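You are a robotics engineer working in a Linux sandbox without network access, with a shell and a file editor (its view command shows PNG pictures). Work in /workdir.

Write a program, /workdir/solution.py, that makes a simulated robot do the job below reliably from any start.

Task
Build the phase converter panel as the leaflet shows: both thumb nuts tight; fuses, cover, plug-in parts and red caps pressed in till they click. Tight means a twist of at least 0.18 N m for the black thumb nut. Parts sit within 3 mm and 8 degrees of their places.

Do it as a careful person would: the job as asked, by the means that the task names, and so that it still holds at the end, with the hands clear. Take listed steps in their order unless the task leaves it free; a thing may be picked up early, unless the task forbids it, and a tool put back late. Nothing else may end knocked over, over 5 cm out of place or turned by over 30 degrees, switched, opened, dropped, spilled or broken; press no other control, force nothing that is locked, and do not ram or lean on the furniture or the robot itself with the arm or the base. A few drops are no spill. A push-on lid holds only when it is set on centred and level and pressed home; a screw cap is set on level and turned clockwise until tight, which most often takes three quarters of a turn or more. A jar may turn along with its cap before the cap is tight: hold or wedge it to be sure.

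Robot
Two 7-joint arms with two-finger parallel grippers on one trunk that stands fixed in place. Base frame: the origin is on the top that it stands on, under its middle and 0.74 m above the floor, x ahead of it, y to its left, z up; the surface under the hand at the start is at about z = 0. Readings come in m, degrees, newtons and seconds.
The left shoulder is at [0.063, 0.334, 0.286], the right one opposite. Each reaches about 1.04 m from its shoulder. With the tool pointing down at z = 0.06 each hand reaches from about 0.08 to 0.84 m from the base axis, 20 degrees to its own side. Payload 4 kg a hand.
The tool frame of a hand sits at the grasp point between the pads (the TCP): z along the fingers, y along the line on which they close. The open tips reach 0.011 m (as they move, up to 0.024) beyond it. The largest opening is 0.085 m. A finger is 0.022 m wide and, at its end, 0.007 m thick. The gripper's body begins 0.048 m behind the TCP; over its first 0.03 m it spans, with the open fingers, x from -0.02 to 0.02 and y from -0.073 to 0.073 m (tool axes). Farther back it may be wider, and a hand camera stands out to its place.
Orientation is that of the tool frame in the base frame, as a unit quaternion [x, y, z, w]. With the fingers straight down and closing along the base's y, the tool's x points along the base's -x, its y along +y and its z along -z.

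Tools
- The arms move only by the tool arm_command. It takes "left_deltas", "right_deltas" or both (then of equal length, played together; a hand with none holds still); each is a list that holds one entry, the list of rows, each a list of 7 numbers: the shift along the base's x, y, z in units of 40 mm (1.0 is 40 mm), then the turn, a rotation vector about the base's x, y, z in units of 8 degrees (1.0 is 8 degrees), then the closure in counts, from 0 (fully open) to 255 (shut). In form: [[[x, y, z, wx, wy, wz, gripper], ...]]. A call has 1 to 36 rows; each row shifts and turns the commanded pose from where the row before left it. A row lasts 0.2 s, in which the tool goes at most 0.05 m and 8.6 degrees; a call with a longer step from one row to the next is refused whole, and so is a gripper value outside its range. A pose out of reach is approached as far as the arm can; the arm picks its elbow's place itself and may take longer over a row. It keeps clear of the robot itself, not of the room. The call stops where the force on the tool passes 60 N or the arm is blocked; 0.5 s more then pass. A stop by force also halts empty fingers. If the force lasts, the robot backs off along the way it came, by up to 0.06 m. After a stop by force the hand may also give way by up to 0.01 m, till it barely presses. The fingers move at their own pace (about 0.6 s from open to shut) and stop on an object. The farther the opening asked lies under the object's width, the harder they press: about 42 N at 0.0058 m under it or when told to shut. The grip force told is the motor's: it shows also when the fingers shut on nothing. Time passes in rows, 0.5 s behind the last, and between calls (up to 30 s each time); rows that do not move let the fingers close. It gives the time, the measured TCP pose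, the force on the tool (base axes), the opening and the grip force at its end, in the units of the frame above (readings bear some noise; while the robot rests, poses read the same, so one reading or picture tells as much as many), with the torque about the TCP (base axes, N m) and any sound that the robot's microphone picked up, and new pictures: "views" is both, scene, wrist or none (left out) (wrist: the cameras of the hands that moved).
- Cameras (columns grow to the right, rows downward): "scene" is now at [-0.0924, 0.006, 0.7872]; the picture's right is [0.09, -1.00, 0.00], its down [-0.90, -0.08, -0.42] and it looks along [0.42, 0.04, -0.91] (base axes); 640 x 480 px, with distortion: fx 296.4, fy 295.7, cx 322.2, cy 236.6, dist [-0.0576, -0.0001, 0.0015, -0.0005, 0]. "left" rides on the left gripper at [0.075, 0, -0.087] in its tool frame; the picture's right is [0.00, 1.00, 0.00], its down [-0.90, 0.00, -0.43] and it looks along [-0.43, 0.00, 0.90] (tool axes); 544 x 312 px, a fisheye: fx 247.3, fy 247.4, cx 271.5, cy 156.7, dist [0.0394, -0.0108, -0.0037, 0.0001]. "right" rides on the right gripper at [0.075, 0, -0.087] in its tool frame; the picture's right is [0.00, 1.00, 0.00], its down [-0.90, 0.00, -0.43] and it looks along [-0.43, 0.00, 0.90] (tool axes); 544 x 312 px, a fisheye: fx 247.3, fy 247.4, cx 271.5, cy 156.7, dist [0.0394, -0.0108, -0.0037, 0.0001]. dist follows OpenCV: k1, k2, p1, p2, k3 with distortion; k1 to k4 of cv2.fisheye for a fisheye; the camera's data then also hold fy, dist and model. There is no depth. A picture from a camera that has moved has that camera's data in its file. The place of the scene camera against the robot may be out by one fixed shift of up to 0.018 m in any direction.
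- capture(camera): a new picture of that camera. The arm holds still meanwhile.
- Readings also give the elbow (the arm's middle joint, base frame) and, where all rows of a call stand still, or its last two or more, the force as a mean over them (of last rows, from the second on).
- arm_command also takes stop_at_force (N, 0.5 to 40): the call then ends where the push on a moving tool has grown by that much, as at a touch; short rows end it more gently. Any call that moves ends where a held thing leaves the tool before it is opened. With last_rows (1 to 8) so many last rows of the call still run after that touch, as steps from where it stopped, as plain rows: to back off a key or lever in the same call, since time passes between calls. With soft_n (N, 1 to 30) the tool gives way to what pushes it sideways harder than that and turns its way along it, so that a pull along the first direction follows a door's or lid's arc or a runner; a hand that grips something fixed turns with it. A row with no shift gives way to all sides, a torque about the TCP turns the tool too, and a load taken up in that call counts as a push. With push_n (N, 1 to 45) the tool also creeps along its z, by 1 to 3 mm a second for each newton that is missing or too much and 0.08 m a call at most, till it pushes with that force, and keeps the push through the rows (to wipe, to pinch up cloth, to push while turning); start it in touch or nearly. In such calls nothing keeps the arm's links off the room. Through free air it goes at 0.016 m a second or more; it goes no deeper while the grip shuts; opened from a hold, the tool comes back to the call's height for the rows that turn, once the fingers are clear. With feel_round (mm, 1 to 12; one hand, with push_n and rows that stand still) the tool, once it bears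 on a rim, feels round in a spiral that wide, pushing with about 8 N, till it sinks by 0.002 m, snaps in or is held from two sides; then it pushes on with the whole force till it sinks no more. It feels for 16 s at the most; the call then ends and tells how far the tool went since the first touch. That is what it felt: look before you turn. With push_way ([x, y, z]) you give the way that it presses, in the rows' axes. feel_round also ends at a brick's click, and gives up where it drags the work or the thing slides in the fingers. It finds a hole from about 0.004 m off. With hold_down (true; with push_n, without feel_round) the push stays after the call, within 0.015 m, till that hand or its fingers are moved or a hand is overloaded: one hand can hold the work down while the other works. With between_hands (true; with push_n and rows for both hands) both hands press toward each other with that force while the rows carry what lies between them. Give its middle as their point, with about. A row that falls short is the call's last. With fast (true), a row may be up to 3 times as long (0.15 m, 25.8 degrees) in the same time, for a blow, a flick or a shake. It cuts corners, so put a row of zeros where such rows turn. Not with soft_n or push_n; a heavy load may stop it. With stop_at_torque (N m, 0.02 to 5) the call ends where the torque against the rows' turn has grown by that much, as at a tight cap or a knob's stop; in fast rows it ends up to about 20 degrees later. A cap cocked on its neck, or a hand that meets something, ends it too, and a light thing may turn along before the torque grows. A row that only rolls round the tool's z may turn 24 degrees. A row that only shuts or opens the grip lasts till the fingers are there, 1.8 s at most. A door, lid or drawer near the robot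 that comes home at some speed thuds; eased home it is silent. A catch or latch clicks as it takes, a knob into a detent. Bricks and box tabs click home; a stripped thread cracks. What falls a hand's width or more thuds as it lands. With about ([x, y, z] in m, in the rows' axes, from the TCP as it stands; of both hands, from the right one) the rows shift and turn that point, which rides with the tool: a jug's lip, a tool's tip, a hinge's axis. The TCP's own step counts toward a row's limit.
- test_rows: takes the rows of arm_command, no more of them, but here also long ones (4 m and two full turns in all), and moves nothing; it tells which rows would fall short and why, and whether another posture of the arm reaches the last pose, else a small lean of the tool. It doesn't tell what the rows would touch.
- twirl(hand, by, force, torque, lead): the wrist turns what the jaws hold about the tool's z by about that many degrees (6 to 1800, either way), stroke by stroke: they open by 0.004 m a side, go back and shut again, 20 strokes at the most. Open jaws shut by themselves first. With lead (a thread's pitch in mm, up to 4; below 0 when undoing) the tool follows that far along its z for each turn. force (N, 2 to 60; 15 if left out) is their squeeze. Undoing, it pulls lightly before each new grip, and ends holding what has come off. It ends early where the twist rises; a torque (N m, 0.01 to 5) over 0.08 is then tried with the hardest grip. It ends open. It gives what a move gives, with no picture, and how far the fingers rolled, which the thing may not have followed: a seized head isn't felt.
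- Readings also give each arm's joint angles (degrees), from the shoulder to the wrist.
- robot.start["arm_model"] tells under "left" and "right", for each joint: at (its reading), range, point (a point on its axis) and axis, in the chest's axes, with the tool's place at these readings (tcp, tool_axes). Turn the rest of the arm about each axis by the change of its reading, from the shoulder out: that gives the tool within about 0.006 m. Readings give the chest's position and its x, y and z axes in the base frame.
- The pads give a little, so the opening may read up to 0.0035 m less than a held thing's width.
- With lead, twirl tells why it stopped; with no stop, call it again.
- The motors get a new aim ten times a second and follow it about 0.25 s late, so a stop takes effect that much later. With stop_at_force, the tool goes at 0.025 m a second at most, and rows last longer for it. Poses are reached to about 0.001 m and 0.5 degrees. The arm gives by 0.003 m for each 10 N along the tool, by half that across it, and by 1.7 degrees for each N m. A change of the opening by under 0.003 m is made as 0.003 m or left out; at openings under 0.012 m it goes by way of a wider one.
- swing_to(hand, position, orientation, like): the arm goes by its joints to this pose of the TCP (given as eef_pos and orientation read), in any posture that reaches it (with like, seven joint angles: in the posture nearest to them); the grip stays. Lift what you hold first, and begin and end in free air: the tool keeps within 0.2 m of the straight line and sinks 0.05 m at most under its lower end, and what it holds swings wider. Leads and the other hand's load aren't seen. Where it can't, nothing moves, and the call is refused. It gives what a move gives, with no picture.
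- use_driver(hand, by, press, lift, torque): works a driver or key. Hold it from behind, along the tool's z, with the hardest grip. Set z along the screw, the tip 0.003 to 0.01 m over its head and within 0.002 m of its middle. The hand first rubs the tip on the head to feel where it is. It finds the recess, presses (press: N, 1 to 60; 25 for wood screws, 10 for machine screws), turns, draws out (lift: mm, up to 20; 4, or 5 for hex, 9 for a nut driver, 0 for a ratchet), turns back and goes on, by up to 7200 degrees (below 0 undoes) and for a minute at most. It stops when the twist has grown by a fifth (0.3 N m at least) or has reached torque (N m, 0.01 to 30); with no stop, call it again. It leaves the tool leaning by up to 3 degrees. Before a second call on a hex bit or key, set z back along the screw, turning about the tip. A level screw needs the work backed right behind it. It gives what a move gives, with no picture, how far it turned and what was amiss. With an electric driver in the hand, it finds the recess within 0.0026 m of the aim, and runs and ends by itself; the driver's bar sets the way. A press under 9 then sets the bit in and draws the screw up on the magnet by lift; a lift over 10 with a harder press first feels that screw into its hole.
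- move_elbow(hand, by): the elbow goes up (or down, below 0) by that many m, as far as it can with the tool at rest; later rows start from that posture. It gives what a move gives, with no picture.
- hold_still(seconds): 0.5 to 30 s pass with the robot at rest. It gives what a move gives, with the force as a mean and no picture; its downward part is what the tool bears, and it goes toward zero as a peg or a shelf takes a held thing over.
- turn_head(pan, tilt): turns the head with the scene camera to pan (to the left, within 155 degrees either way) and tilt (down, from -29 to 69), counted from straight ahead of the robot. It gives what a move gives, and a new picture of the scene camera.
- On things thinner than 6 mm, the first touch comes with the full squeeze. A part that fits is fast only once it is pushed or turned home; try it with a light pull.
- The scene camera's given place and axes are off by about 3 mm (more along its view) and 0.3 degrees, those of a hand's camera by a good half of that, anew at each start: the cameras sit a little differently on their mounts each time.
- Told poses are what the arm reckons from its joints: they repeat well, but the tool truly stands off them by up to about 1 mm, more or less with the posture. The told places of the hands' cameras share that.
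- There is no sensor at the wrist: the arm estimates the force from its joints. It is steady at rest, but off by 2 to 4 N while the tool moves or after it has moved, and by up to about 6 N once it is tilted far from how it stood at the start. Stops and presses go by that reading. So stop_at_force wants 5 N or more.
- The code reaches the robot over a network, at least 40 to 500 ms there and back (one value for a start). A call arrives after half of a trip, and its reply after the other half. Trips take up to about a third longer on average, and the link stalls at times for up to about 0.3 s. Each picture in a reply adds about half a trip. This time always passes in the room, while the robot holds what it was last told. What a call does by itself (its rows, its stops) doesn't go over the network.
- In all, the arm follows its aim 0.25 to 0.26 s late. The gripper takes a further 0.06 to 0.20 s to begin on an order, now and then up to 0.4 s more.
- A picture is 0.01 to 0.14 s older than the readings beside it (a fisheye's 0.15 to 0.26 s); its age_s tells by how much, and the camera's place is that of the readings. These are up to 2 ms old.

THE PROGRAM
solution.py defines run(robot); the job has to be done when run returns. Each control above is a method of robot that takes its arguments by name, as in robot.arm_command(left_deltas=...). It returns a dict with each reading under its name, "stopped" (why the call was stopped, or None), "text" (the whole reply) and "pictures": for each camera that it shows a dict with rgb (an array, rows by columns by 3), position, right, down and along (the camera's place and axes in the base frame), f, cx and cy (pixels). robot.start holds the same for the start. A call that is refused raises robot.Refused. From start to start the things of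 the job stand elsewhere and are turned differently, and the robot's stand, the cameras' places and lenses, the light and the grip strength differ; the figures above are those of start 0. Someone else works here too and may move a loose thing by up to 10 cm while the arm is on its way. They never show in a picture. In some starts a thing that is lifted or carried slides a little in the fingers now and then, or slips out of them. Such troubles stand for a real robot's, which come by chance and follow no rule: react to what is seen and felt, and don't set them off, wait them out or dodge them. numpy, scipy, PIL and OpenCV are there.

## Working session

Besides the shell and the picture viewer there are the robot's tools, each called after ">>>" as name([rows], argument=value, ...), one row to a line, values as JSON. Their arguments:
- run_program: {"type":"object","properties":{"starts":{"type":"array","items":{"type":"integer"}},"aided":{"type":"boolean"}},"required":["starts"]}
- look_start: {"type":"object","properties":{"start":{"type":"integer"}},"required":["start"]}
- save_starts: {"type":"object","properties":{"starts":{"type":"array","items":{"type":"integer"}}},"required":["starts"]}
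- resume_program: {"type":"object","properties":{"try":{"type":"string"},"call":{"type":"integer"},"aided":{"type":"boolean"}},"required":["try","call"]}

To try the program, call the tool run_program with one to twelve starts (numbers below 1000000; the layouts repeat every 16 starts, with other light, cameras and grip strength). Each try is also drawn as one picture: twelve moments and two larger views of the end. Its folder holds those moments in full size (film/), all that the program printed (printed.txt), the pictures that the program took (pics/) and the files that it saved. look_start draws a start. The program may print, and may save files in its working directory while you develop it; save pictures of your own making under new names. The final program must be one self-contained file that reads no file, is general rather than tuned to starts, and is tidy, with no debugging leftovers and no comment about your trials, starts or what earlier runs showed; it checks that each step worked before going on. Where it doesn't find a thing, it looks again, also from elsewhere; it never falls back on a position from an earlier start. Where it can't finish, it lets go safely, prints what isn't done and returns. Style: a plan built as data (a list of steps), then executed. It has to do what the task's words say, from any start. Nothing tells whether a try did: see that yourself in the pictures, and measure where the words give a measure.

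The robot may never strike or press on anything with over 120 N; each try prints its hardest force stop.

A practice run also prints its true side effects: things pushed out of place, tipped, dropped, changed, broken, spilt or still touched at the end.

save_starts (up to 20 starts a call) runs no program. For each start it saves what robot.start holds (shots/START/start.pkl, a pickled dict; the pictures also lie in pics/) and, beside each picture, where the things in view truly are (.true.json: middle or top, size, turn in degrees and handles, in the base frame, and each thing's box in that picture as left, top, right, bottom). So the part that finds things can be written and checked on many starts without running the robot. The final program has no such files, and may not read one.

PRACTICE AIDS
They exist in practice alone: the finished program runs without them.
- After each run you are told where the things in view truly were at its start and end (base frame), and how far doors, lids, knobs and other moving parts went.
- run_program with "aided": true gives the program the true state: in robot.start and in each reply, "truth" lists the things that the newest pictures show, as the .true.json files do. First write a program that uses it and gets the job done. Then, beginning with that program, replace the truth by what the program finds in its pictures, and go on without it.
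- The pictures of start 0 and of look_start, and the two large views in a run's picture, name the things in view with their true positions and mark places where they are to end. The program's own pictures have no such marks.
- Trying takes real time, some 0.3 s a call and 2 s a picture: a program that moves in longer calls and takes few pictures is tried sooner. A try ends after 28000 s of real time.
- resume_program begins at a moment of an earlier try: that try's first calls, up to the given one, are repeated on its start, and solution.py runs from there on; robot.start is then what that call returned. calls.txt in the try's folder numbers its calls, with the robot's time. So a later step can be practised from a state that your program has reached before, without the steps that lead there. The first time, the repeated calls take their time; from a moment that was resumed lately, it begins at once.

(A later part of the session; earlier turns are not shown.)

View /workdir/pics/m0.png

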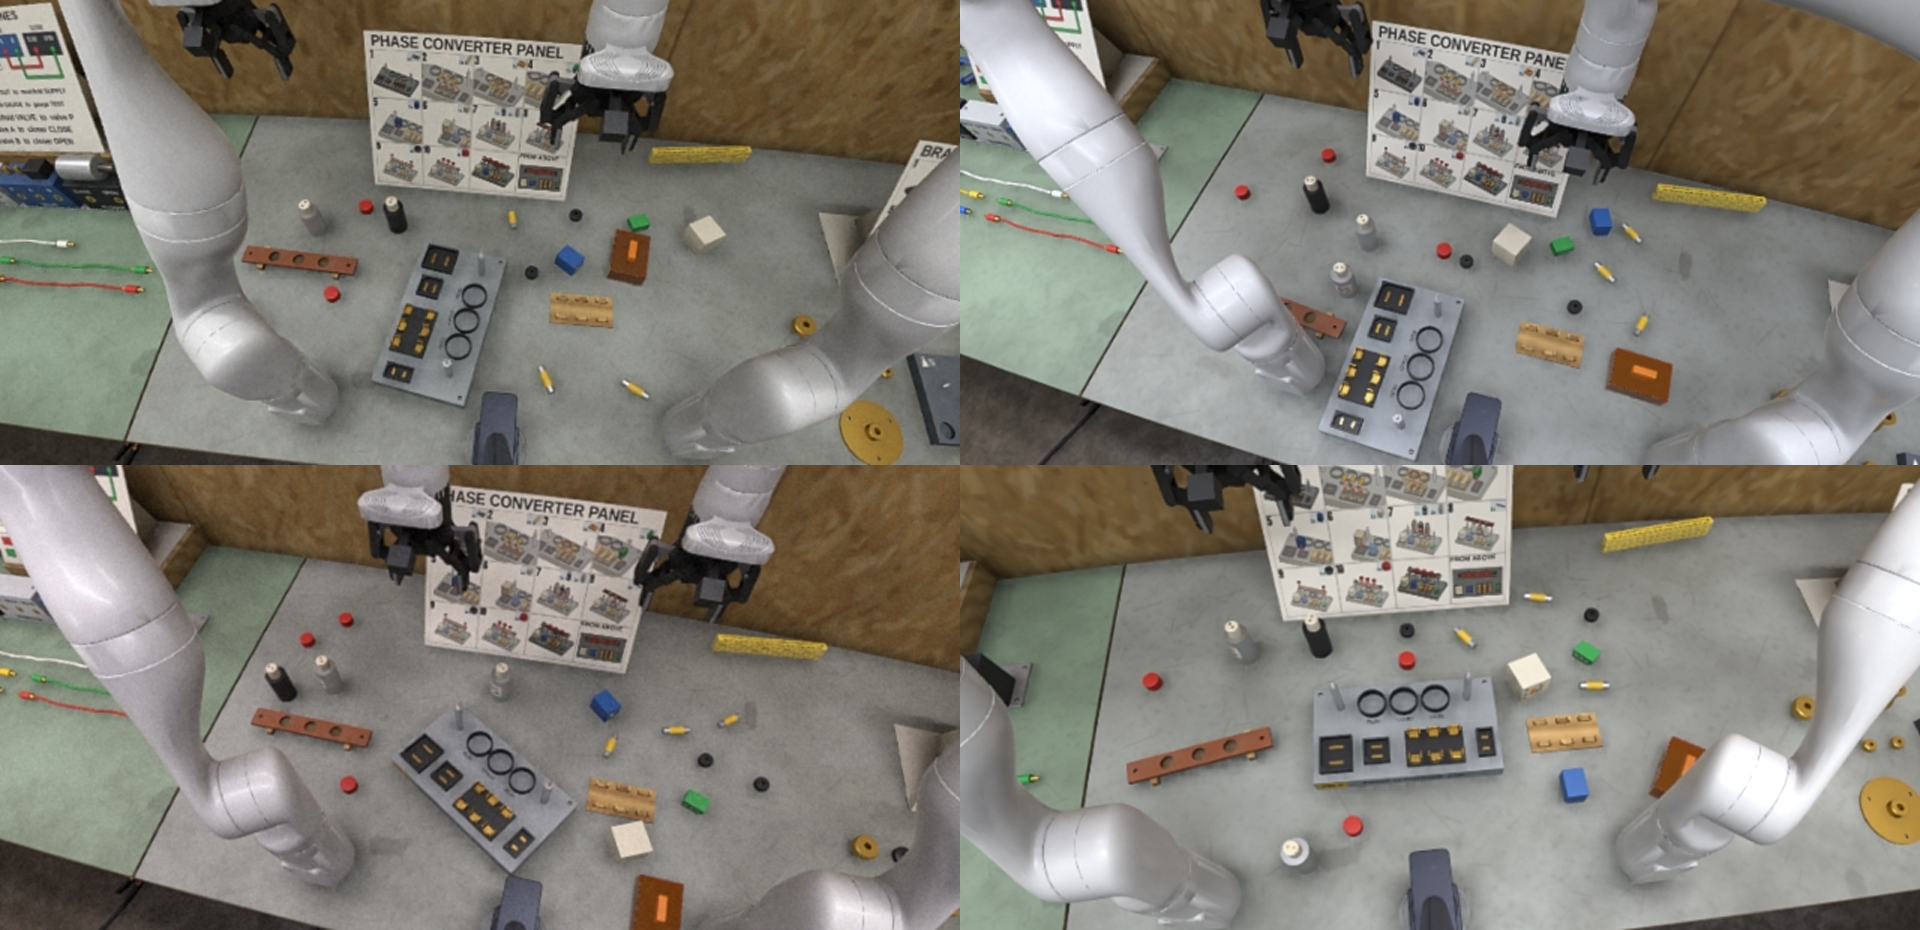

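View /workdir/pics/m1.png

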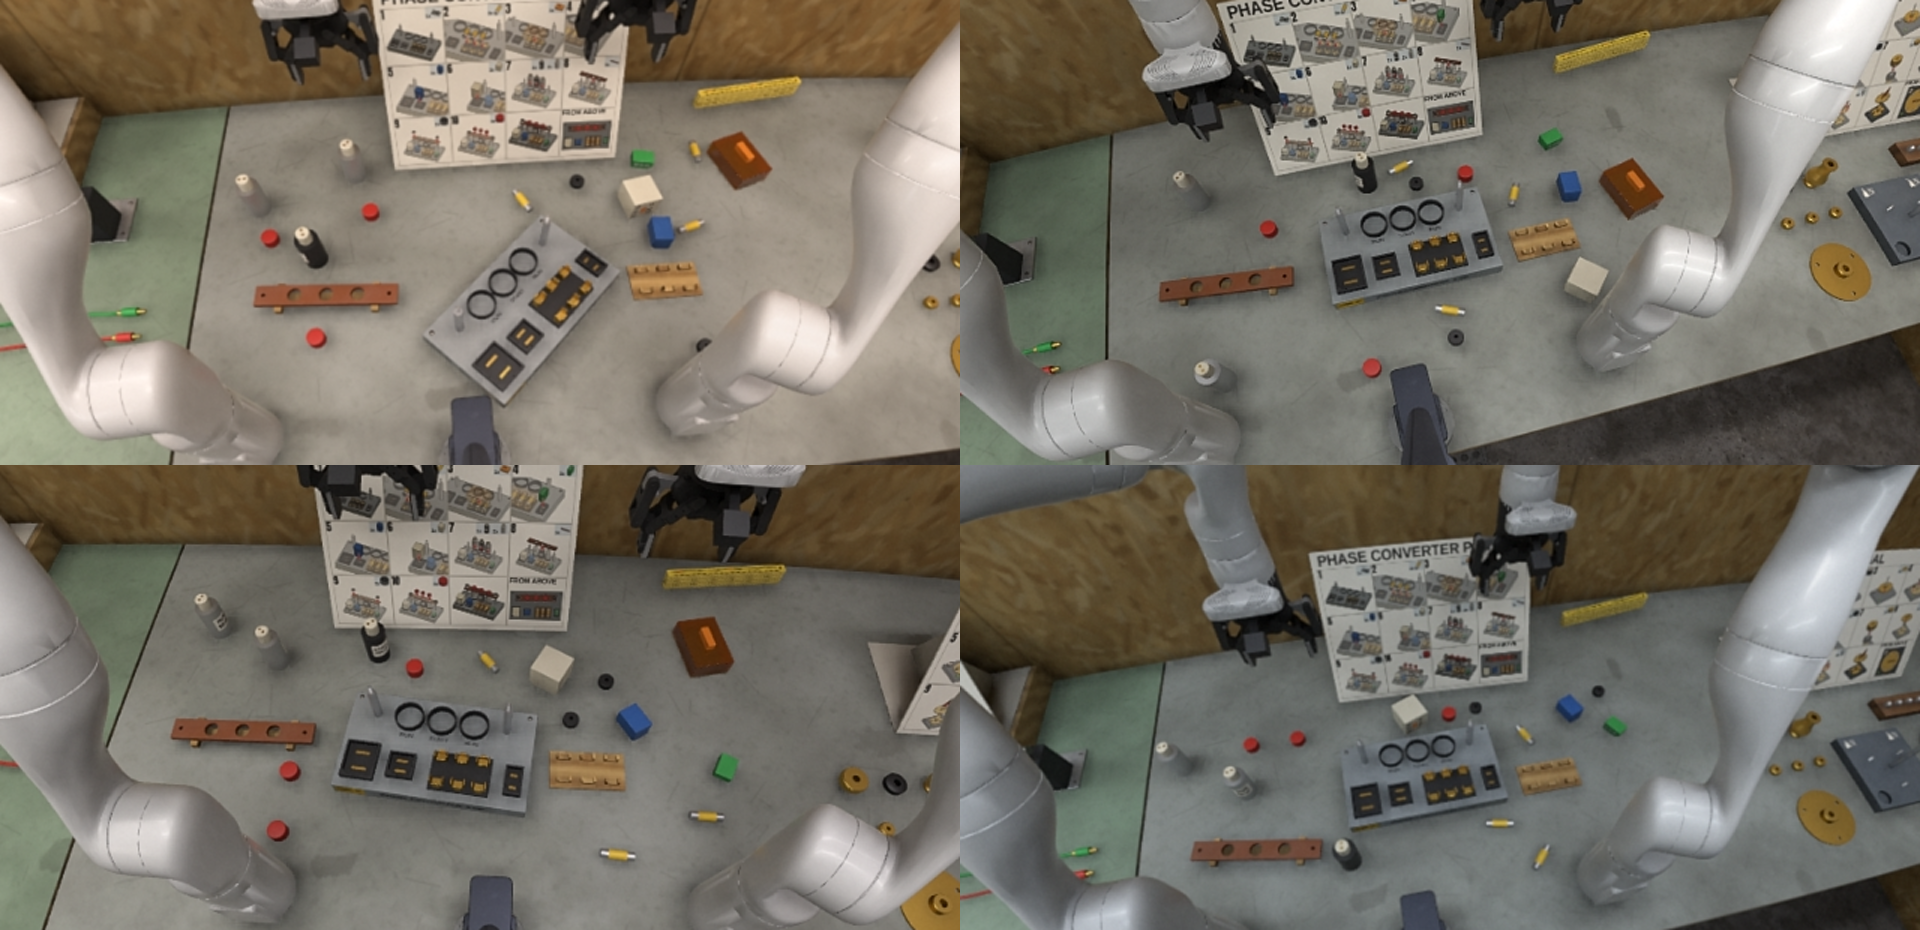

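View /workdir/pics/m2.png

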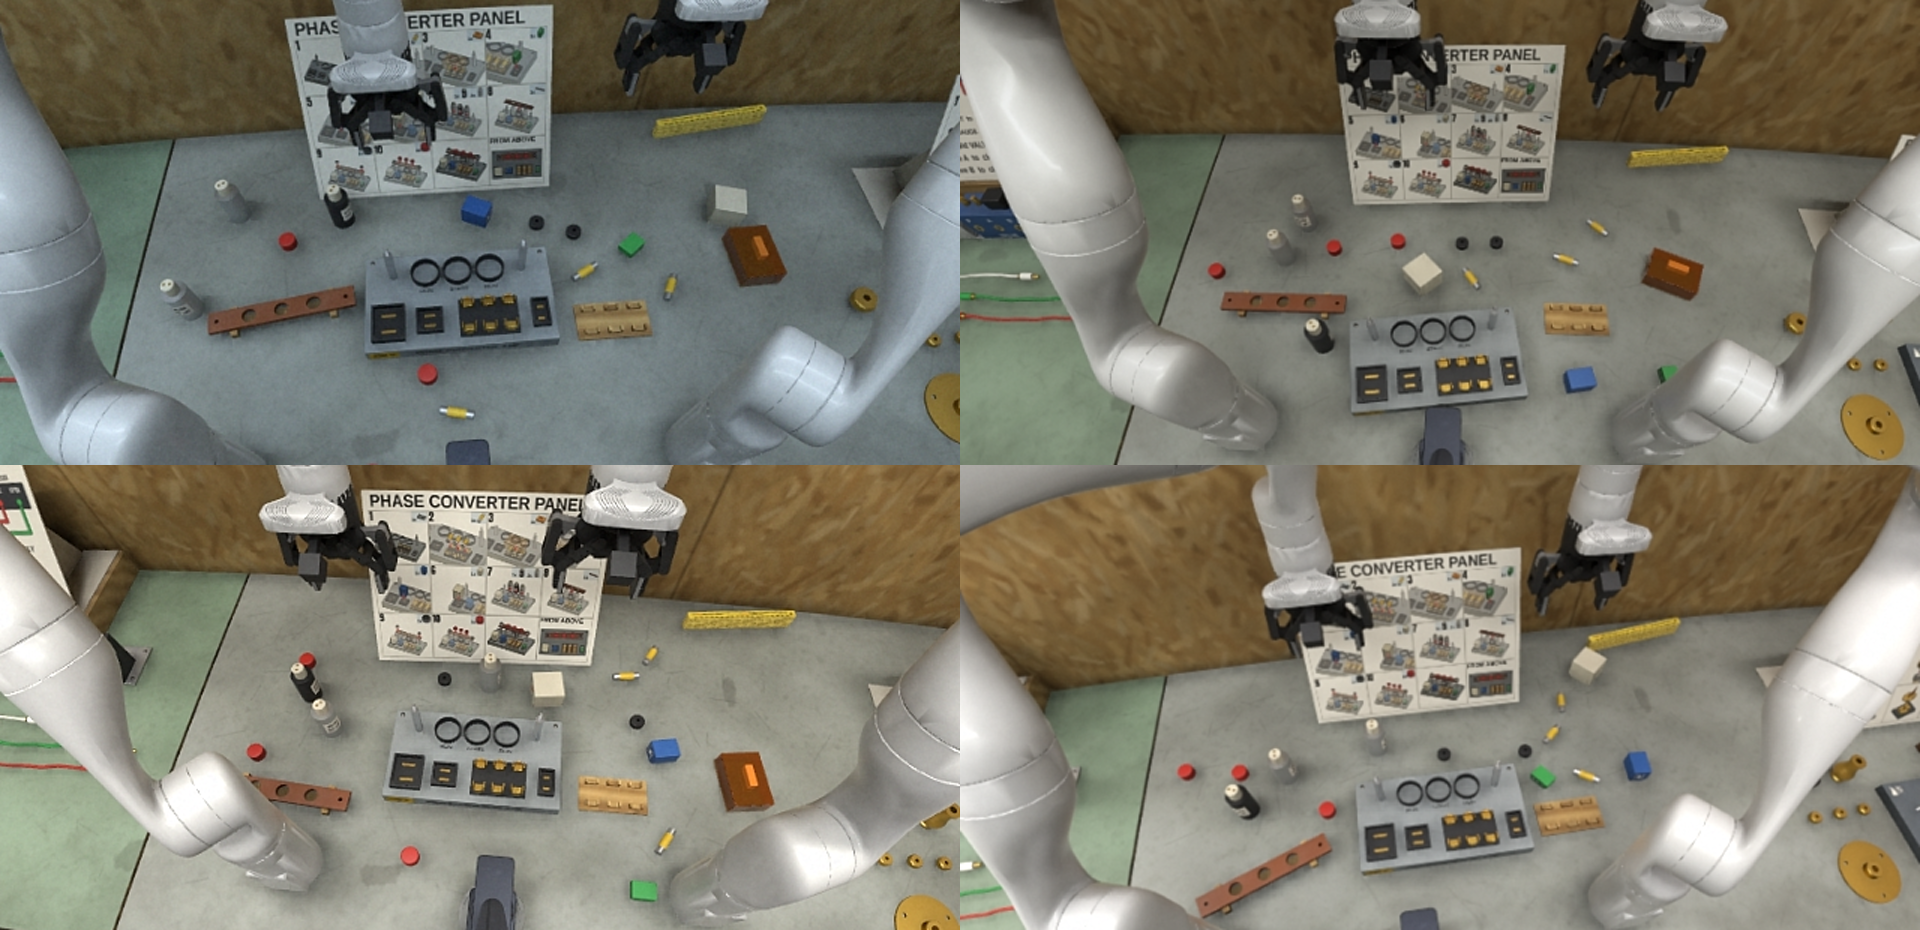

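View /workdir/pics/m3.png

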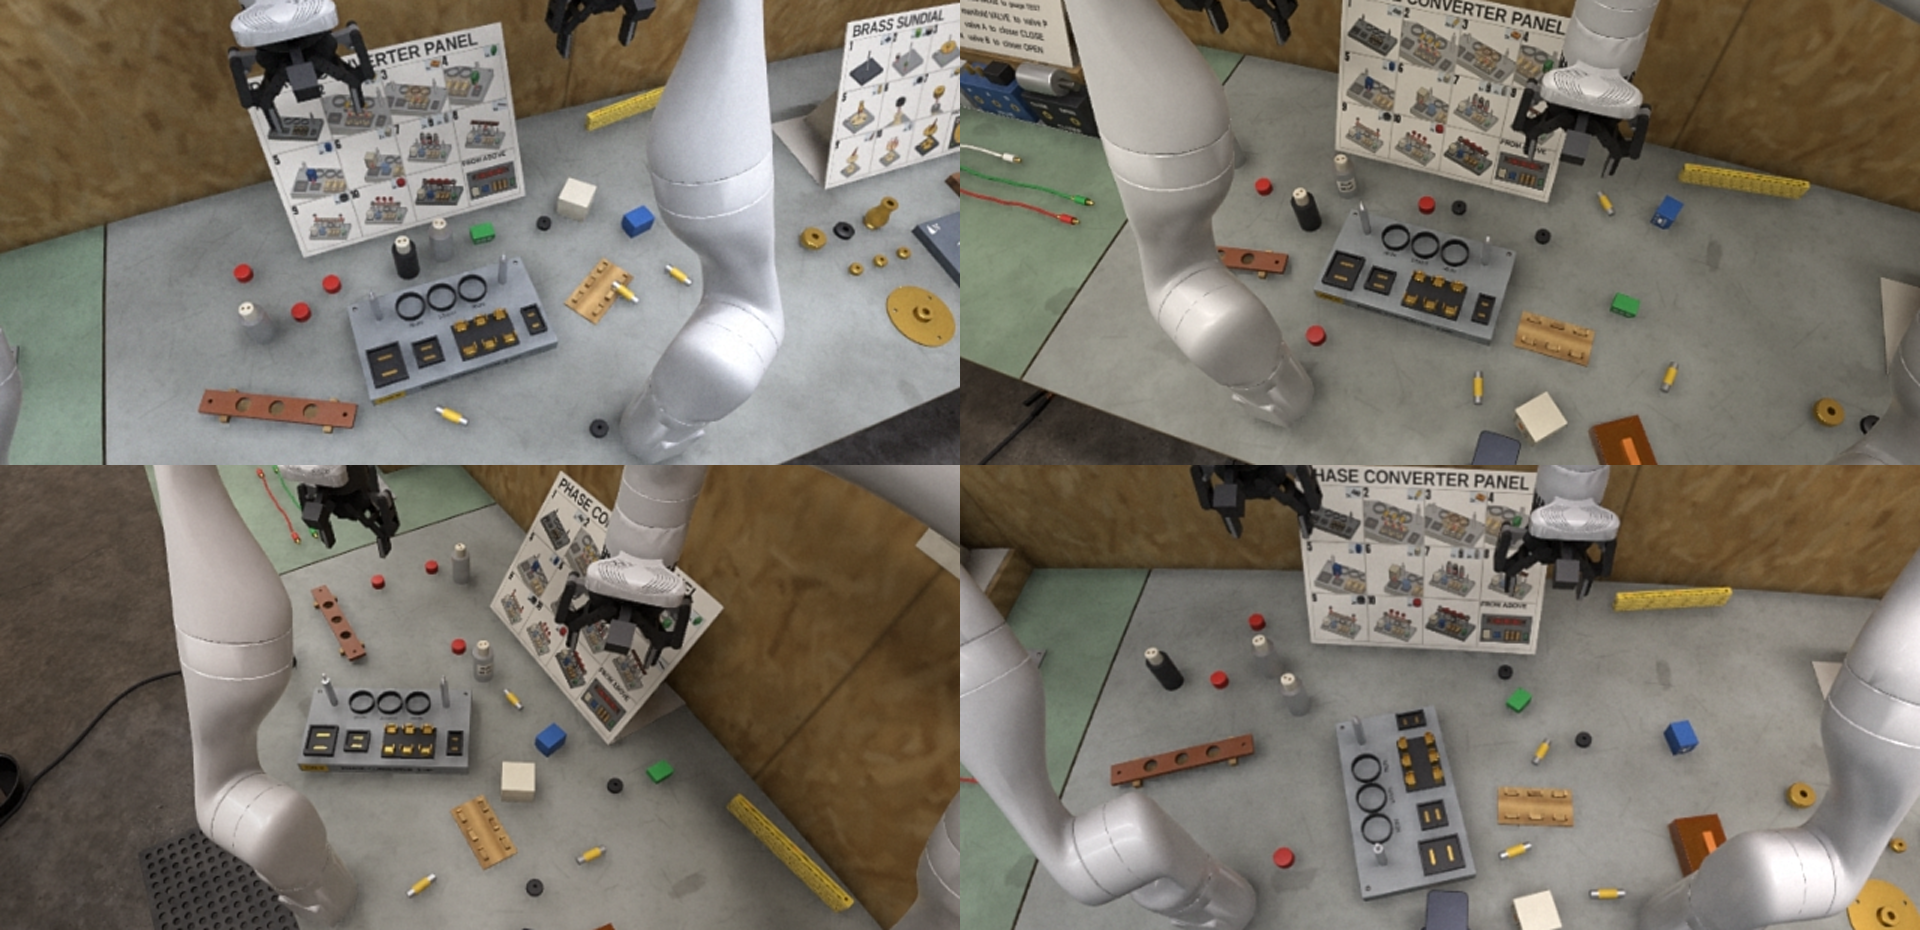

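>>> look_start(start=3)

```text
time: 0.0
left_eef_pos: [0.4261, 0.173, 0.3479]
left_orientation: [0.0, 1.0, 0.0, 0.0]
left_wrist_force: [0.0, 0.0, 0.0]
left_wrist_torque: [0.0, 0.0, 0.0]
left_width: 0.0851
left_grasp_force: 0.1
left_joint angles: [-3.0, 14.8, -34.3, 84.6, 8.3, 83.2, 148.5]
left_elbow: [0.163, 0.342, 0.6941]
right_eef_pos: [0.5081, -0.2963, 0.3121]
right_orientation: [0.001, 1.0, 0.002, 0.001]
right_wrist_force: [0.0, 0.0, 0.0]
right_wrist_torque: [0.0, 0.0, 0.0]
right_width: 0.0851
right_grasp_force: 0.0
right_joint angles: [-36.8, 39.0, -77.9, 80.2, 37.9, 90.0, 142.2]
right_elbow: [0.2618, -0.4938, 0.6171]
chest position: [-0.0001, -0.0002, 0.2859]
chest axes: [[1.0, 0.0, 0.0], [0.0, 1.0, 0.0], [0.0, 0.0, 1.0]]
head pan, tilt: [-6.0, 67.8]
pictures: runs/002_start3/pics/000_scene.png, runs/002_start3/pics/000_right.png, runs/002_start3/pics/000_left.png
```

View /workdir/runs/002_start3/pics/000_scene.png

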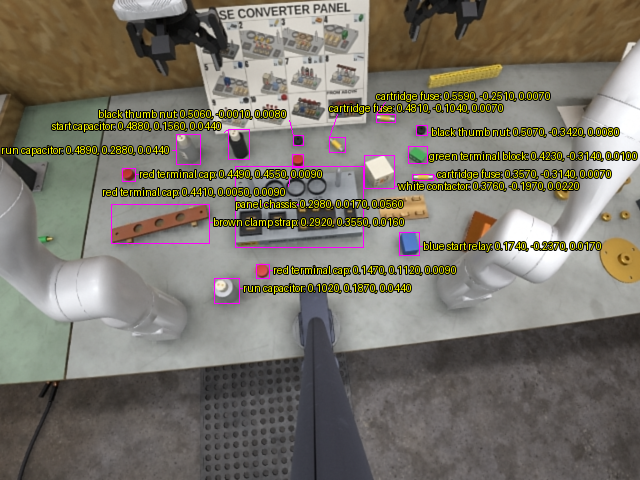

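```bash
cd /workdir; ls -R runs | head -30; cat > solution.py <<'E'
import numpy as np, pickle
from scipy.spatial.transform import Rotation as Rot
def run(robot):
    st=dict(robot.start)
    print(st['text'])
    print([k for k in st])
    print(st.get('truth'))
    print([m for m in dir(robot) if not m.startswith('_')])
    def go(hand,p,R,g=0,**kw):
        p0=np.array(st[hand+'_eef_pos']); R0=Rot.from_quat(st[hand+'_orientation'])
        dp=np.array(p)-p0; dr=(R*R0.inv()).as_rotvec(degrees=True)
        n=int(max(1,np.ceil(np.linalg.norm(dp)/0.04),np.ceil(np.linalg.norm(dr)/8)))
        rows=[[*(dp/n/0.04),*(dr/n/8),g]]*n
        rows=[[float(x) for x in r] for r in rows]
        r=robot.arm_command(**{hand+'_deltas':[rows]},**kw); st.update(r); print(r['text']); return r
    down=Rot.from_quat([0,1,0,0])
    # camera looks 25 deg toward +x; tilt more to look at the leaflet
    R=Rot.from_rotvec([0,-40,0],degrees=True)*down
    for y in (0.17,0.05):
      for z,x in ((0.25,0.56),(0.16,0.53),(0.12,0.52)):
        go('left',[x,y,z+0.0],R,views='wrist')
    go('left',[0.45,0.2,0.3],down)
    robot.turn_head(pan=0,tilt=45)
    print(robot.test_rows(left_deltas=[[[0,0,-1,0,0,0,0]]]))
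E
```

```text
runs:
002_start3

runs/002_start3:
pics

runs/002_start3/pics:
000_left.json
000_left.png
000_right.json
000_right.png
000_scene.json
000_scene.png
```

```bash
cd /workdir; mkdir -p dev; cat > dev/cam.py <<'E'
import numpy as np, cv2, json, pickle, glob
def load(path):
    d=json.load(open(path.replace('.png','.json')))
    for k in ('position','right','down','along','dist'): d[k]=np.array(d[k],float)
    d['rgb']=cv2.imread(path)[:,:,::-1].copy()
    return d
def axes(p):
    M=np.array([p['right'],p['down'],p['along']],float)
    u,_,vt=np.linalg.svd(M); return u@vt
def project(p,X):
    X=np.asarray(X,float); c=(X-p['position'])@axes(p).T
    d=p['dist']
    if p['model']=='fisheye':
        r=np.hypot(c[...,0],c[...,1])+1e-12; t=np.arctan2(r,c[...,2]); t2=t*t
        s=t*(1+t2*(d[0]+t2*(d[1]+t2*(d[2]+t2*d[3]))))/r
        x,y=c[...,0]*s,c[...,1]*s
    else:
        a,b=c[...,0]/c[...,2],c[...,1]/c[...,2]; r2=a*a+b*b
        k=1+r2*(d[0]+r2*(d[1]+r2*d[4]))
        x=a*k+2*d[2]*a*b+d[3]*(r2+2*a*a); y=b*k+d[2]*(r2+2*b*b)+2*d[3]*a*b
    return np.stack([x*p['f']+p['cx'],y*p['fy']+p['cy']],-1)
def rays(p,uv):
    uv=np.asarray(uv,float); x=(uv[...,0]-p['cx'])/p['f']; y=(uv[...,1]-p['cy'])/p['fy']; d=p['dist']
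    if p['model']=='fisheye':
        r=np.hypot(x,y)+1e-12; t=r.copy()
        for _ in range(12):
            t2=t*t; t=r/(1+t2*(d[0]+t2*(d[1]+t2*(d[2]+t2*d[3]))))
        c=np.stack([x/r*np.sin(t),y/r*np.sin(t),np.cos(t)],-1)
    else:
        a,b=x.copy(),y.copy()
        for _ in range(20):
            r2=a*a+b*b; k=1+r2*(d[0]+r2*(d[1]+r2*d[4]))
            a=(x-2*d[2]*a*b-d[3]*(r2+2*a*a))/k; b=(y-d[2]*(r2+2*b*b)-2*d[3]*a*b)/k
        c=np.stack([a,b,np.ones_like(a)],-1); c/=np.linalg.norm(c,axis=-1,keepdims=True)
    return c@axes(p)
def onz(p,uv,z=0):
    r=rays(p,uv); t=(z-p['position'][2])/r[...,2]
    return p['position']+r*t[...,None]
def plane(p,o,ex,ey,w,h,res):
    """picture of a plane: origin o top-left, ex to the right, ey downward"""
    u,v=np.meshgrid(np.arange(int(w/res))*res,np.arange(int(h/res))*res)
    X=np.asarray(o)+u[...,None]*np.asarray(ex)+v[...,None]*np.asarray(ey)
    m=project(p,X).astype(np.float32)
    return cv2.remap(p['rgb'],m[...,0],m[...,1],cv2.INTER_CUBIC)
def save(path,rgb): cv2.imwrite(path,np.ascontiguousarray(rgb[:,:,::-1]))
E
cd dev; python3 -c "
from cam import *
p=load('../shots/3/pics/000_scene.png'); print(onz(p,[[213,135],[366,124]]))
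p=load('../shots/0/pics/000_scene.png'); print(onz(p,[[250,153],[376,163]])); r=rays(p,[[243,51],[391,58]]); print([p['position']+r*t for t in (0.9,0.95,1.0)])
"
```

```text
[[ 5.61382242e-01  2.32325811e-01  1.11022302e-16]
 [ 5.53519975e-01 -1.99581209e-01  0.00000000e+00]]
[[ 0.56006724  0.31108164  0.        ]
 [ 0.55509167 -0.11556444  0.        ]]
[array([[ 0.62778852,  0.2742806 ,  0.31884755],
       [ 0.65746988, -0.10615399,  0.30231172]]), array([[ 0.66779899,  0.28918508,  0.29282797],
       [ 0.69912932, -0.11238476,  0.27537348]]), array([[ 0.70780947,  0.30408956,  0.26680839],
       [ 0.74078876, -0.11861554,  0.24843524]])]
```

```bash
cd /workdir; cat > solution.py <<'E'
import numpy as np, pickle
from scipy.spatial.transform import Rotation as Rot
def run(robot):
    st=dict(robot.start)
    print([k for k in st])
    print([t['name'] for t in st.get('truth')])
    print([m for m in dir(robot) if not m.startswith('_')])
    def go(hand,p,R,g=0,**kw):
        p0=np.array(st[hand+'_eef_pos']); R0=Rot.from_quat(st[hand+'_orientation'])
        dp=np.array(p)-p0; dr=(R*R0.inv()).as_rotvec(degrees=True)
        n=int(max(1,np.ceil(np.linalg.norm(dp)/0.04),np.ceil(np.linalg.norm(dr)/8)))
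        rows=[[*(dp/n/0.04),*(dr/n/8),g]]*n+[[0,0,0,0,0,0,g]]
        rows=[[float(x) for x in r] for r in rows]
        r=robot.arm_command(**{hand+'_deltas':[rows]},**kw); st.update(r); print(r['text']); 
        if r.get('truth'): print(sorted(t['name'] for t in r['truth']))
        return r
    down=Rot.from_quat([0,1,0,0])
    go('right',[0.45,-0.45,0.3],down,views='wrist')
    def cam(c,tilt):
        R=Rot.from_rotvec([0,-tilt,0],degrees=True)*down
        go('left',np.array(c)-R.apply([0.075,0,-0.087]),R,views='wrist')
    for y in (0.16,0.02,-0.11): cam([0.5,y,0.30],42)
    for y in (-0.11,0.02,0.16): cam([0.46,y,0.21],40)
    for y in (0.16,0.02,-0.11): cam([0.46,y,0.175],22)
    go('left',[0.33,0.07,0.17],down,views='wrist')
    go('left',[0.28,0.07,0.12],down,views='wrist')
    go('left',[0.28,-0.05,0.12],down,views='wrist')
    robot.turn_head(pan=0,tilt=55)
    print(robot.test_rows(left_deltas=[[[0,0,-1,0,0,0,0]]]))
E
```

```text
(no output)
```

>>> run_program(starts=[3], aided=true)

```text
start 3: the program ran to its end; ended at 27 s after 15 calls; force stops 0; side effects: none; picture: runs/003_start3/film.png
truly, at the start (base frame, m): panel chassis middle [0.298, 0.017, 0.056], turned -91.0 degrees; run capacitor middle [0.102, 0.187, 0.044], turned 75.0 degrees; start capacitor middle [0.488, 0.156, 0.044], turned 160.0 degrees; run capacitor middle [0.489, 0.288, 0.044], turned -146.0 degrees; brown clamp strap middle [0.292, 0.355, 0.016], turned -80.0 degrees; red terminal cap middle [0.441, 0.005, 0.009], turned 12.0 degrees; red terminal cap middle [0.147, 0.112, 0.009], turned -31.0 degrees; red terminal cap middle [0.449, 0.455, 0.009], turned -180.0 degrees; black thumb nut middle [0.507, -0.342, 0.008], turned -116.0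 degrees; black thumb nut middle [0.506, -0.001, 0.008], turned -115.0 degrees; white contactor middle [0.376, -0.197, 0.022], turned -63.0 degrees; blue start relay middle [0.174, -0.237, 0.017], turned 95.0 degrees; green terminal block middle [0.423, -0.314, 0.01], turned -119.0 degrees; cartridge fuse middle [0.481, -0.104, 0.007], turned 124.0 degrees; cartridge fuse middle [0.559, -0.251, 0.007], turned 166.0 degrees; cartridge fuse middle [0.357, -0.314, 0.007], turned -6.0 degrees
truly, at the end (base frame, m): panel chassis middle [0.298, 0.017, 0.056], turned -91.0 degrees; run capacitor middle [0.102, 0.187, 0.044], turned 75.0 degrees; start capacitor middle [0.488, 0.156, 0.044], turned 160.0 degrees; run capacitor middle [0.489, 0.288, 0.044], turned -146.0 degrees; brown clamp strap middle [0.292, 0.355, 0.016], turned -80.0 degrees; red terminal cap middle [0.441, 0.005, 0.009], turned 12.0 degrees; red terminal cap middle [0.147, 0.112, 0.009], turned -31.0 degrees; red terminal cap middle [0.449, 0.455, 0.009], turned -180.0 degrees; black thumb nut middle [0.507, -0.342, 0.008], turned -116.0 degrees; black thumb nut middle [0.506, -0.001, 0.008], turned -115.0 degrees; white contactor middle [0.376, -0.197, 0.022], turned -63.0 degrees; blue start relay middle [0.174, -0.237, 0.017], turned 95.0 degrees; green terminal block middle [0.423, -0.314, 0.01], turned -119.0 degrees; cartridge fuse middle [0.481, -0.104, 0.007], turned 124.0 degrees; cartridge fuse middle [0.559, -0.251, 0.007], turned 166.0 degrees; cartridge fuse middle [0.357, -0.314, 0.007], turned -6.0 degrees
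tor', 'run capacitor', 'start capacitor', 'white contactor']
{'stopped': None, 'text': 'every row is in reach', 'every row is in reach': '', 'truth': [{'name': 'panel chassis', 'centre': [0.298, 0.017, 0.056], 'size': [0.3, 0.17, 0.112], 'yaw': -91.0, 'tilt': 0, 'foot_top_z': [0.0, 0.112]}, {'name': 'run capacitor', 'centre': [0.102, 0.187, 0.044], 'size': [0.04, 0.04, 0.087], 'yaw': 75.0, 'tilt': 0, 'foot_top_z': [0.0, 0.087]}, {'name': 'start capacitor', 'centre': [0.488, 0.156, 0.044], 'size': [0.04, 0.04, 0.087], 'yaw': 160.0, 'tilt': 0, 'foot_top_z': [0.0, 0.087]}, {'name': 'run capacitor', 'centre': [0.489, 0.288, 0.044], 'size': [0.04, 0.04, 0.087], 'yaw': -146.0, 'tilt': 0, 'foot_top_z': [0.0, 0.087]}, {'name': 'brown clamp strap', 'centre': [0.292, 0.355, 0.016], 'size': [0.236, 0.036, 0.008], 'yaw': -80.0, 'tilt': 0, 'foot_top_z': [0.012, 0.02]}, {'name': 'red terminal cap', 'centre': [0.441, 0.005, 0.009], 'size': [0.03, 0.03, 0.017], 'yaw': 12.0, 'tilt': 0, 'foot_top_z': [0.0, 0.017]}, {'name': 'red terminal cap', 'centre': [0.147, 0.112, 0.009], 'size': [0.03, 0.03, 0.017], 'yaw': -31.0, 'tilt': 0, 'foot_top_z': [0.0, 0.017]}, {'name': 'red terminal cap', 'centre': [0.449, 0.455, 0.009], 'size': [0.03, 0.03, 0.017], 'yaw': -180.0, 'tilt': 0, 'foot_top_z': [0.0, 0.017]}, {'name': 'black thumb nut', 'centre': [0.507, -0.342, 0.008], 'size': [0.026, 0.025, 0.016], 'yaw': -116.0, 'tilt': 0, 'foot_top_z': [0.0, 0.016]}, {'name': 'black thumb nut', 'centre': [0.506, -0.001, 0.008], 'size': [0.026, 0.025, 0.016], 'yaw': -115.0, 'tilt': 0, 'foot_top_z': [0.0, 0.016]}, {'name': 'white contactor', 'centre': [0.376, -0.197, 0.022], 'size': [0.044, 0.054, 0.055], 'yaw': -63.0, 'tilt': 90, 'foot_top_z': [0.0, 0.044]}, {'name': 'blue start relay', 'centre': [0.174, -0.237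, 0.017], 'size': [0.034, 0.034, 0.046], 'yaw': 95.0, 'tilt': 90, 'foot_top_z': [0.0, 0.034]}, {'name': 'green terminal block', 'centre': [0.423, -0.314, 0.01], 'size': [0.02, 0.04, 0.028], 'yaw': -119.0, 'tilt': 90, 'foot_top_z': [0.0, 0.02]}, {'name': 'cartridge fuse', 'centre': [0.481, -0.104, 0.007], 'size': [0.014, 0.051, 0.014], 'yaw': 124.0, 'tilt': 0, 'foot_top_z': [0.0, 0.014]}, {'name': 'cartridge fuse', 'centre': [0.559, -0.251, 0.007], 'size': [0.014, 0.051, 0.014], 'yaw': 166.0, 'tilt': 0, 'foot_top_z': [0.0, 0.014]}, {'name': 'cartridge fuse', 'centre': [0.357, -0.314, 0.007], 'size': [0.014, 0.051, 0.014], 'yaw': -6.0, 'tilt': 0, 'foot_top_z': [0.0, 0.014]}], 'pictures': {}}
```

```bash
cd /workdir; ls runs/003_start3 runs/003_start3/pics; head -c 2500 runs/003_start3/printed.txt; cat runs/003_start3/calls.txt | cut -c1-150; cd dev; python3 -c "
from cam import *
fs=sorted(glob.glob('../runs/003_start3/pics/*left.png'))
print(fs)
ims=[load(f)['rgb'][::-1,::-1] for f in fs[-12:]]
save('../pics/a.png',np.vstack([np.hstack(ims[3*k:3*k+3]) for k in range(4)]))
"
```

```text
runs/003_start3:
calls.txt
film
film.png
pics
printed.txt
solution.py

runs/003_start3/pics:
000_left.json
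000_left.png
000_right.json
000_right.png
000_scene.json
000_scene.png
001_right.json
001_right.png
002_left.json
002_left.png
003_left.json
003_left.png
005_left.json
005_left.png
006_left.json
006_left.png
007_left.json
007_left.png
009_left.json
009_left.png
010_left.json
010_left.png
011_left.json
011_left.png
013_left.json
013_left.png
014_left.json
014_left.png
015_left.json
015_left.png
017_left.json
017_left.png
018_scene.json
018_scene.png
['stopped', 'text', 'time', 'left_eef_pos', 'left_orientation', 'left_wrist_force', 'left_wrist_torque', 'left_width', 'left_grasp_force', 'left_joint angles', 'left_elbow', 'right_eef_pos', 'right_orientation', 'right_wrist_force', 'right_wrist_torque', 'right_width', 'right_grasp_force', 'right_joint angles', 'right_elbow', 'chest position', 'chest axes', 'head pan, tilt', 'truth', 'pictures', 'arm_model']
['panel chassis', 'run capacitor', 'start capacitor', 'run capacitor', 'brown clamp strap', 'red terminal cap', 'red terminal cap', 'red terminal cap', 'black thumb nut', 'black thumb nut', 'white contactor', 'blue start relay', 'green terminal block', 'cartridge fuse', 'cartridge fuse', 'cartridge fuse']
['Refused', 'start']
time: 1.9
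left_eef_pos: [0.4261, 0.1728, 0.3479]
left_orientation: [0.0, 1.0, 0.0, 0.0]
left_wrist_force: [-0.1, 0.2, -0.3]
left_wrist_torque: [-0.04, 0.03, 0.0]
left_width: 0.0851
left_grasp_force: 0.1
left_joint angles: [-2.9, 14.8, -34.3, 84.6, 8.3, 83.2, 148.5]
left_elbow: [0.163, 0.342, 0.6941]
right_eef_pos: [0.4495, -0.4503, 0.3002]
right_orientation: [0.0, 1.0, 0.0, -0.001]
right_wrist_force: [0.1, 0.5, 0.3]
right_wrist_torque: [-0.08, 0.13, 0.09]
right_width: 0.0851
right_grasp_force: 0.0
right_joint angles: [-65.0, 38.8, -85.6, 89.3, 38.6, 87.9, 158.8]
right_elbow: [0.1589, -0.569, 0.6181]
right joints allow a turn about the tool's z of: [360.0, -40.0]
chest position: [-0.0001, -0.0002, 0.2859]
chest axes: [[1.0, -0.0001, 0.0], [0.0001, 1.0, 0.0], [0.0, 0.0, 1.0]]
head pan, tilt: [-6.0, 67.8]
['black thumb nut', 'black thumb nut', 'blue start relay', 'brown clamp strap', 'cartridge fuse', 'cartridge fuse', 'cartridge fuse', 'green terminal block', 'panel chassis', 'red terminal cap', 'red terminal cap', 'red terminal cap', 'run capacitor', 'run capacitor', 'start capacitor', 'white contactor']
time: 4.1
left_eef_pos: [0.6136, 0.1604, 0.2849]
left_orientation: [0.0, 0.934, 0.001, 0.357]
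left_wrist_force: [2.9, -0.3, 0.3]
left_wrist_torque: [0.09, 0.42, 0.03]
left_width: 0.0851
left_grasp_force: 0.1
left_joint angles: [18.5, 17.5, -9.5, 105.8, 50.2, 26.7, 113.7]
left_elbow: [0.181, 0.295, 0.6869]
right_eef_pos: [0.4498, -0.4498, 0.3004]
right_orientation: [0.0, 1.0, 0.0, -0.002]
right_wrist_force: [0.1, 0.6, 0.5]
right_wrist_torque: [-0.07, 0.14, 0.08]
right_width: 0.0851
right_grasp_force: 0.0
right_joint angles: [-64.8, 38.7, -85.5, 89.3, 38.6, 87.9, 158.7]
right_elbow: [0.1601, -0.5681, 0.6181]
left joints allow a turn 1 1.9 s arm_command
2 4.1 s arm_command
3 6.1 s arm_command
4 7.9 s arm_command
5 9.5 s arm_command
6 11.4 s arm_command
7 13.3 s arm_command
8 15.1 s arm_command
9 16.9 s arm_command
10 18.9 s arm_command
11 21.5 s arm_command
12 22.9 s arm_command
13 24.8 s arm_command
14 26.2 s turn_head
15 26.6 s test_rows
['../runs/003_start3/pics/000_left.png', '../runs/003_start3/pics/002_left.png', '../runs/003_start3/pics/003_left.png', '../runs/003_start3/pics/005_left.png', '../runs/003_start3/pics/006_left.png', '../runs/003_start3/pics/007_left.png', '../runs/003_start3/pics/009_left.png', '../runs/003_start3/pics/010_left.png', '../runs/003_start3/pics/011_left.png', '../runs/003_start3/pics/013_left.png', '../runs/003_start3/pics/014_left.png', '../runs/003_start3/pics/015_left.png', '../runs/003_start3/pics/017_left.png']
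```

View /workdir/pics/a.png

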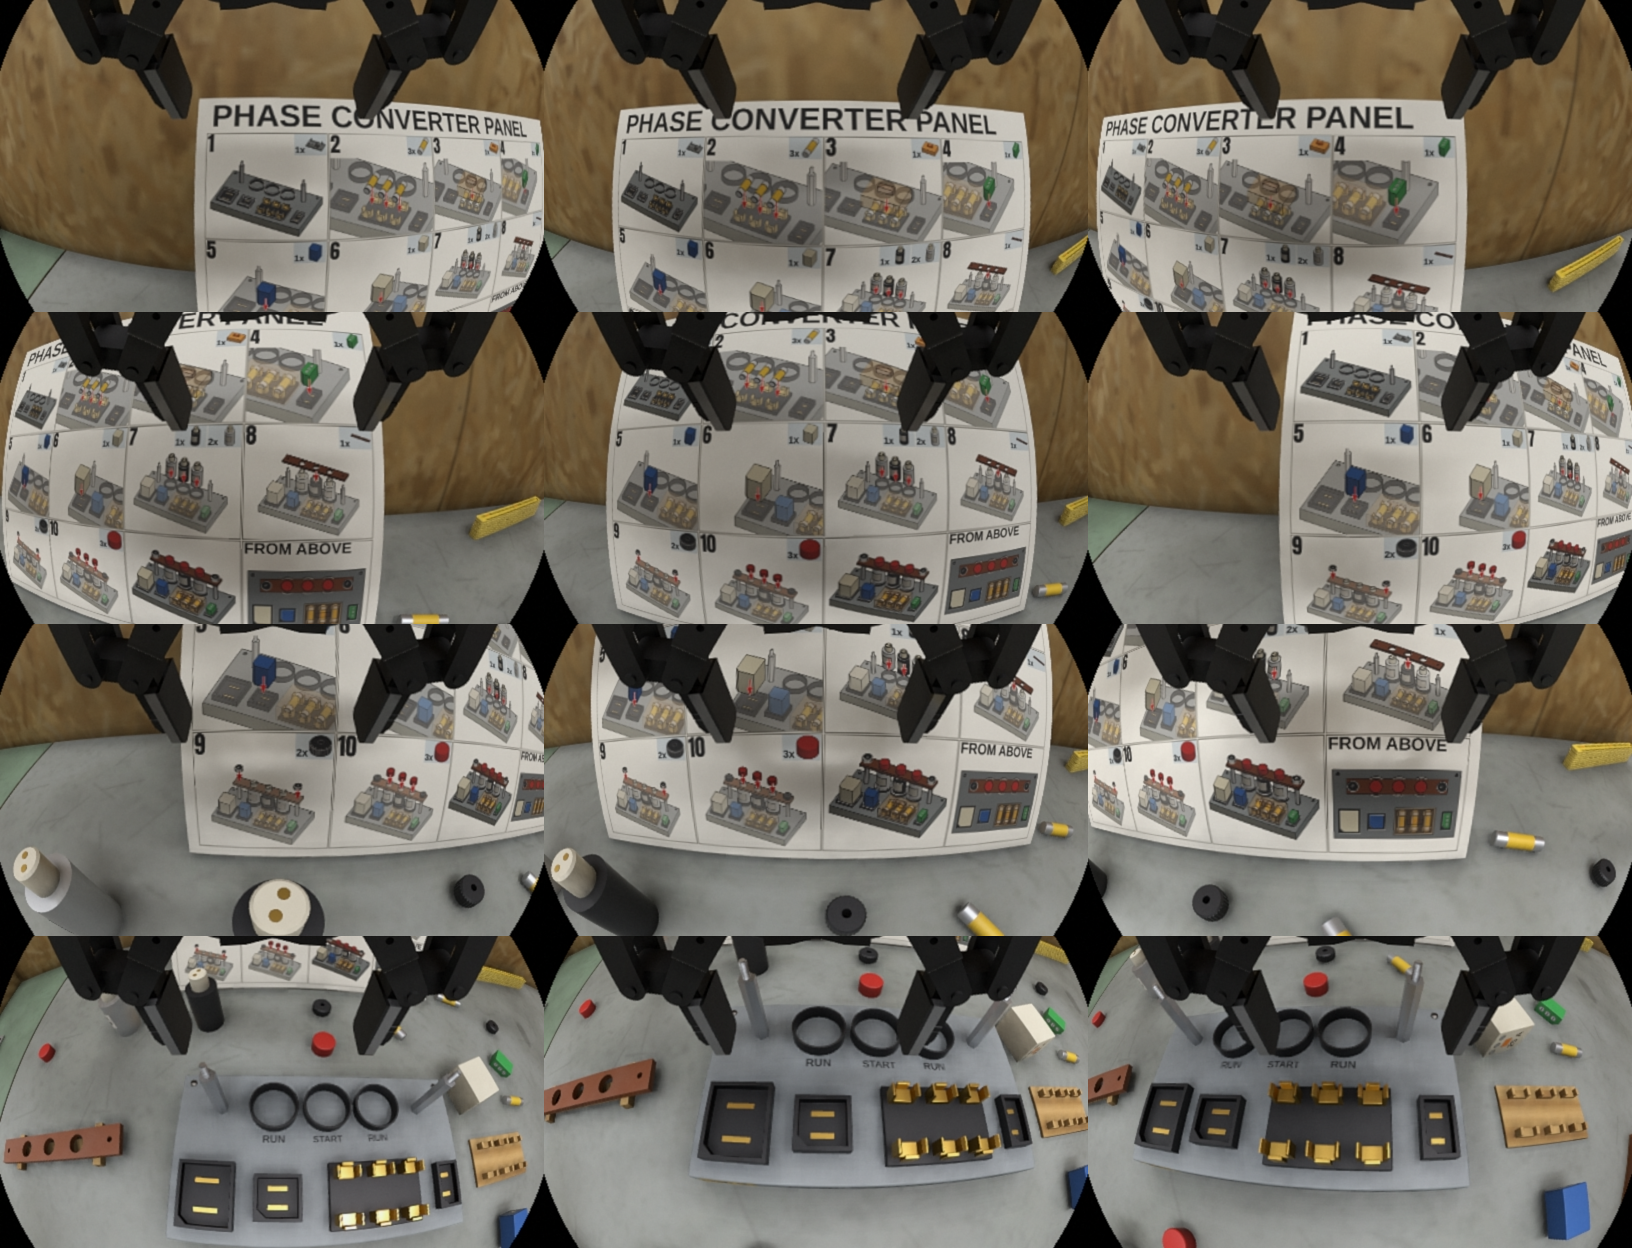

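```bash
cd /workdir/dev; python3 -c "
from cam import *
d='../runs/003_start3/pics/'
ims=[]
for f,o in (('015',[0.298+0.02,0.017+0.16,0.028]),('017',[0.298+0.02,0.017+0.0,0.028])):
    p=load(d+f+'_left.png')
    ims.append(plane(p,o,[0,-1,0],[-1,0,0],0.16,0.11,0.0002))
a=np.hstack(ims)
b=np.hstack([cv2.resize(load(d+f+'_left.png')['rgb'][::-1,::-1][y:y+130,x:x+160],None,fx=3.3,fy=3.3,interpolation=cv2.INTER_CUBIC) for f,x,y in (('005',230,125),('010',190,105),('013',230,100))])
b=cv2.resize(b,(a.shape[1],b.shape[0]))
save('../pics/a.png',np.vstack([a,b]))
"
```

```text
(no output)
```

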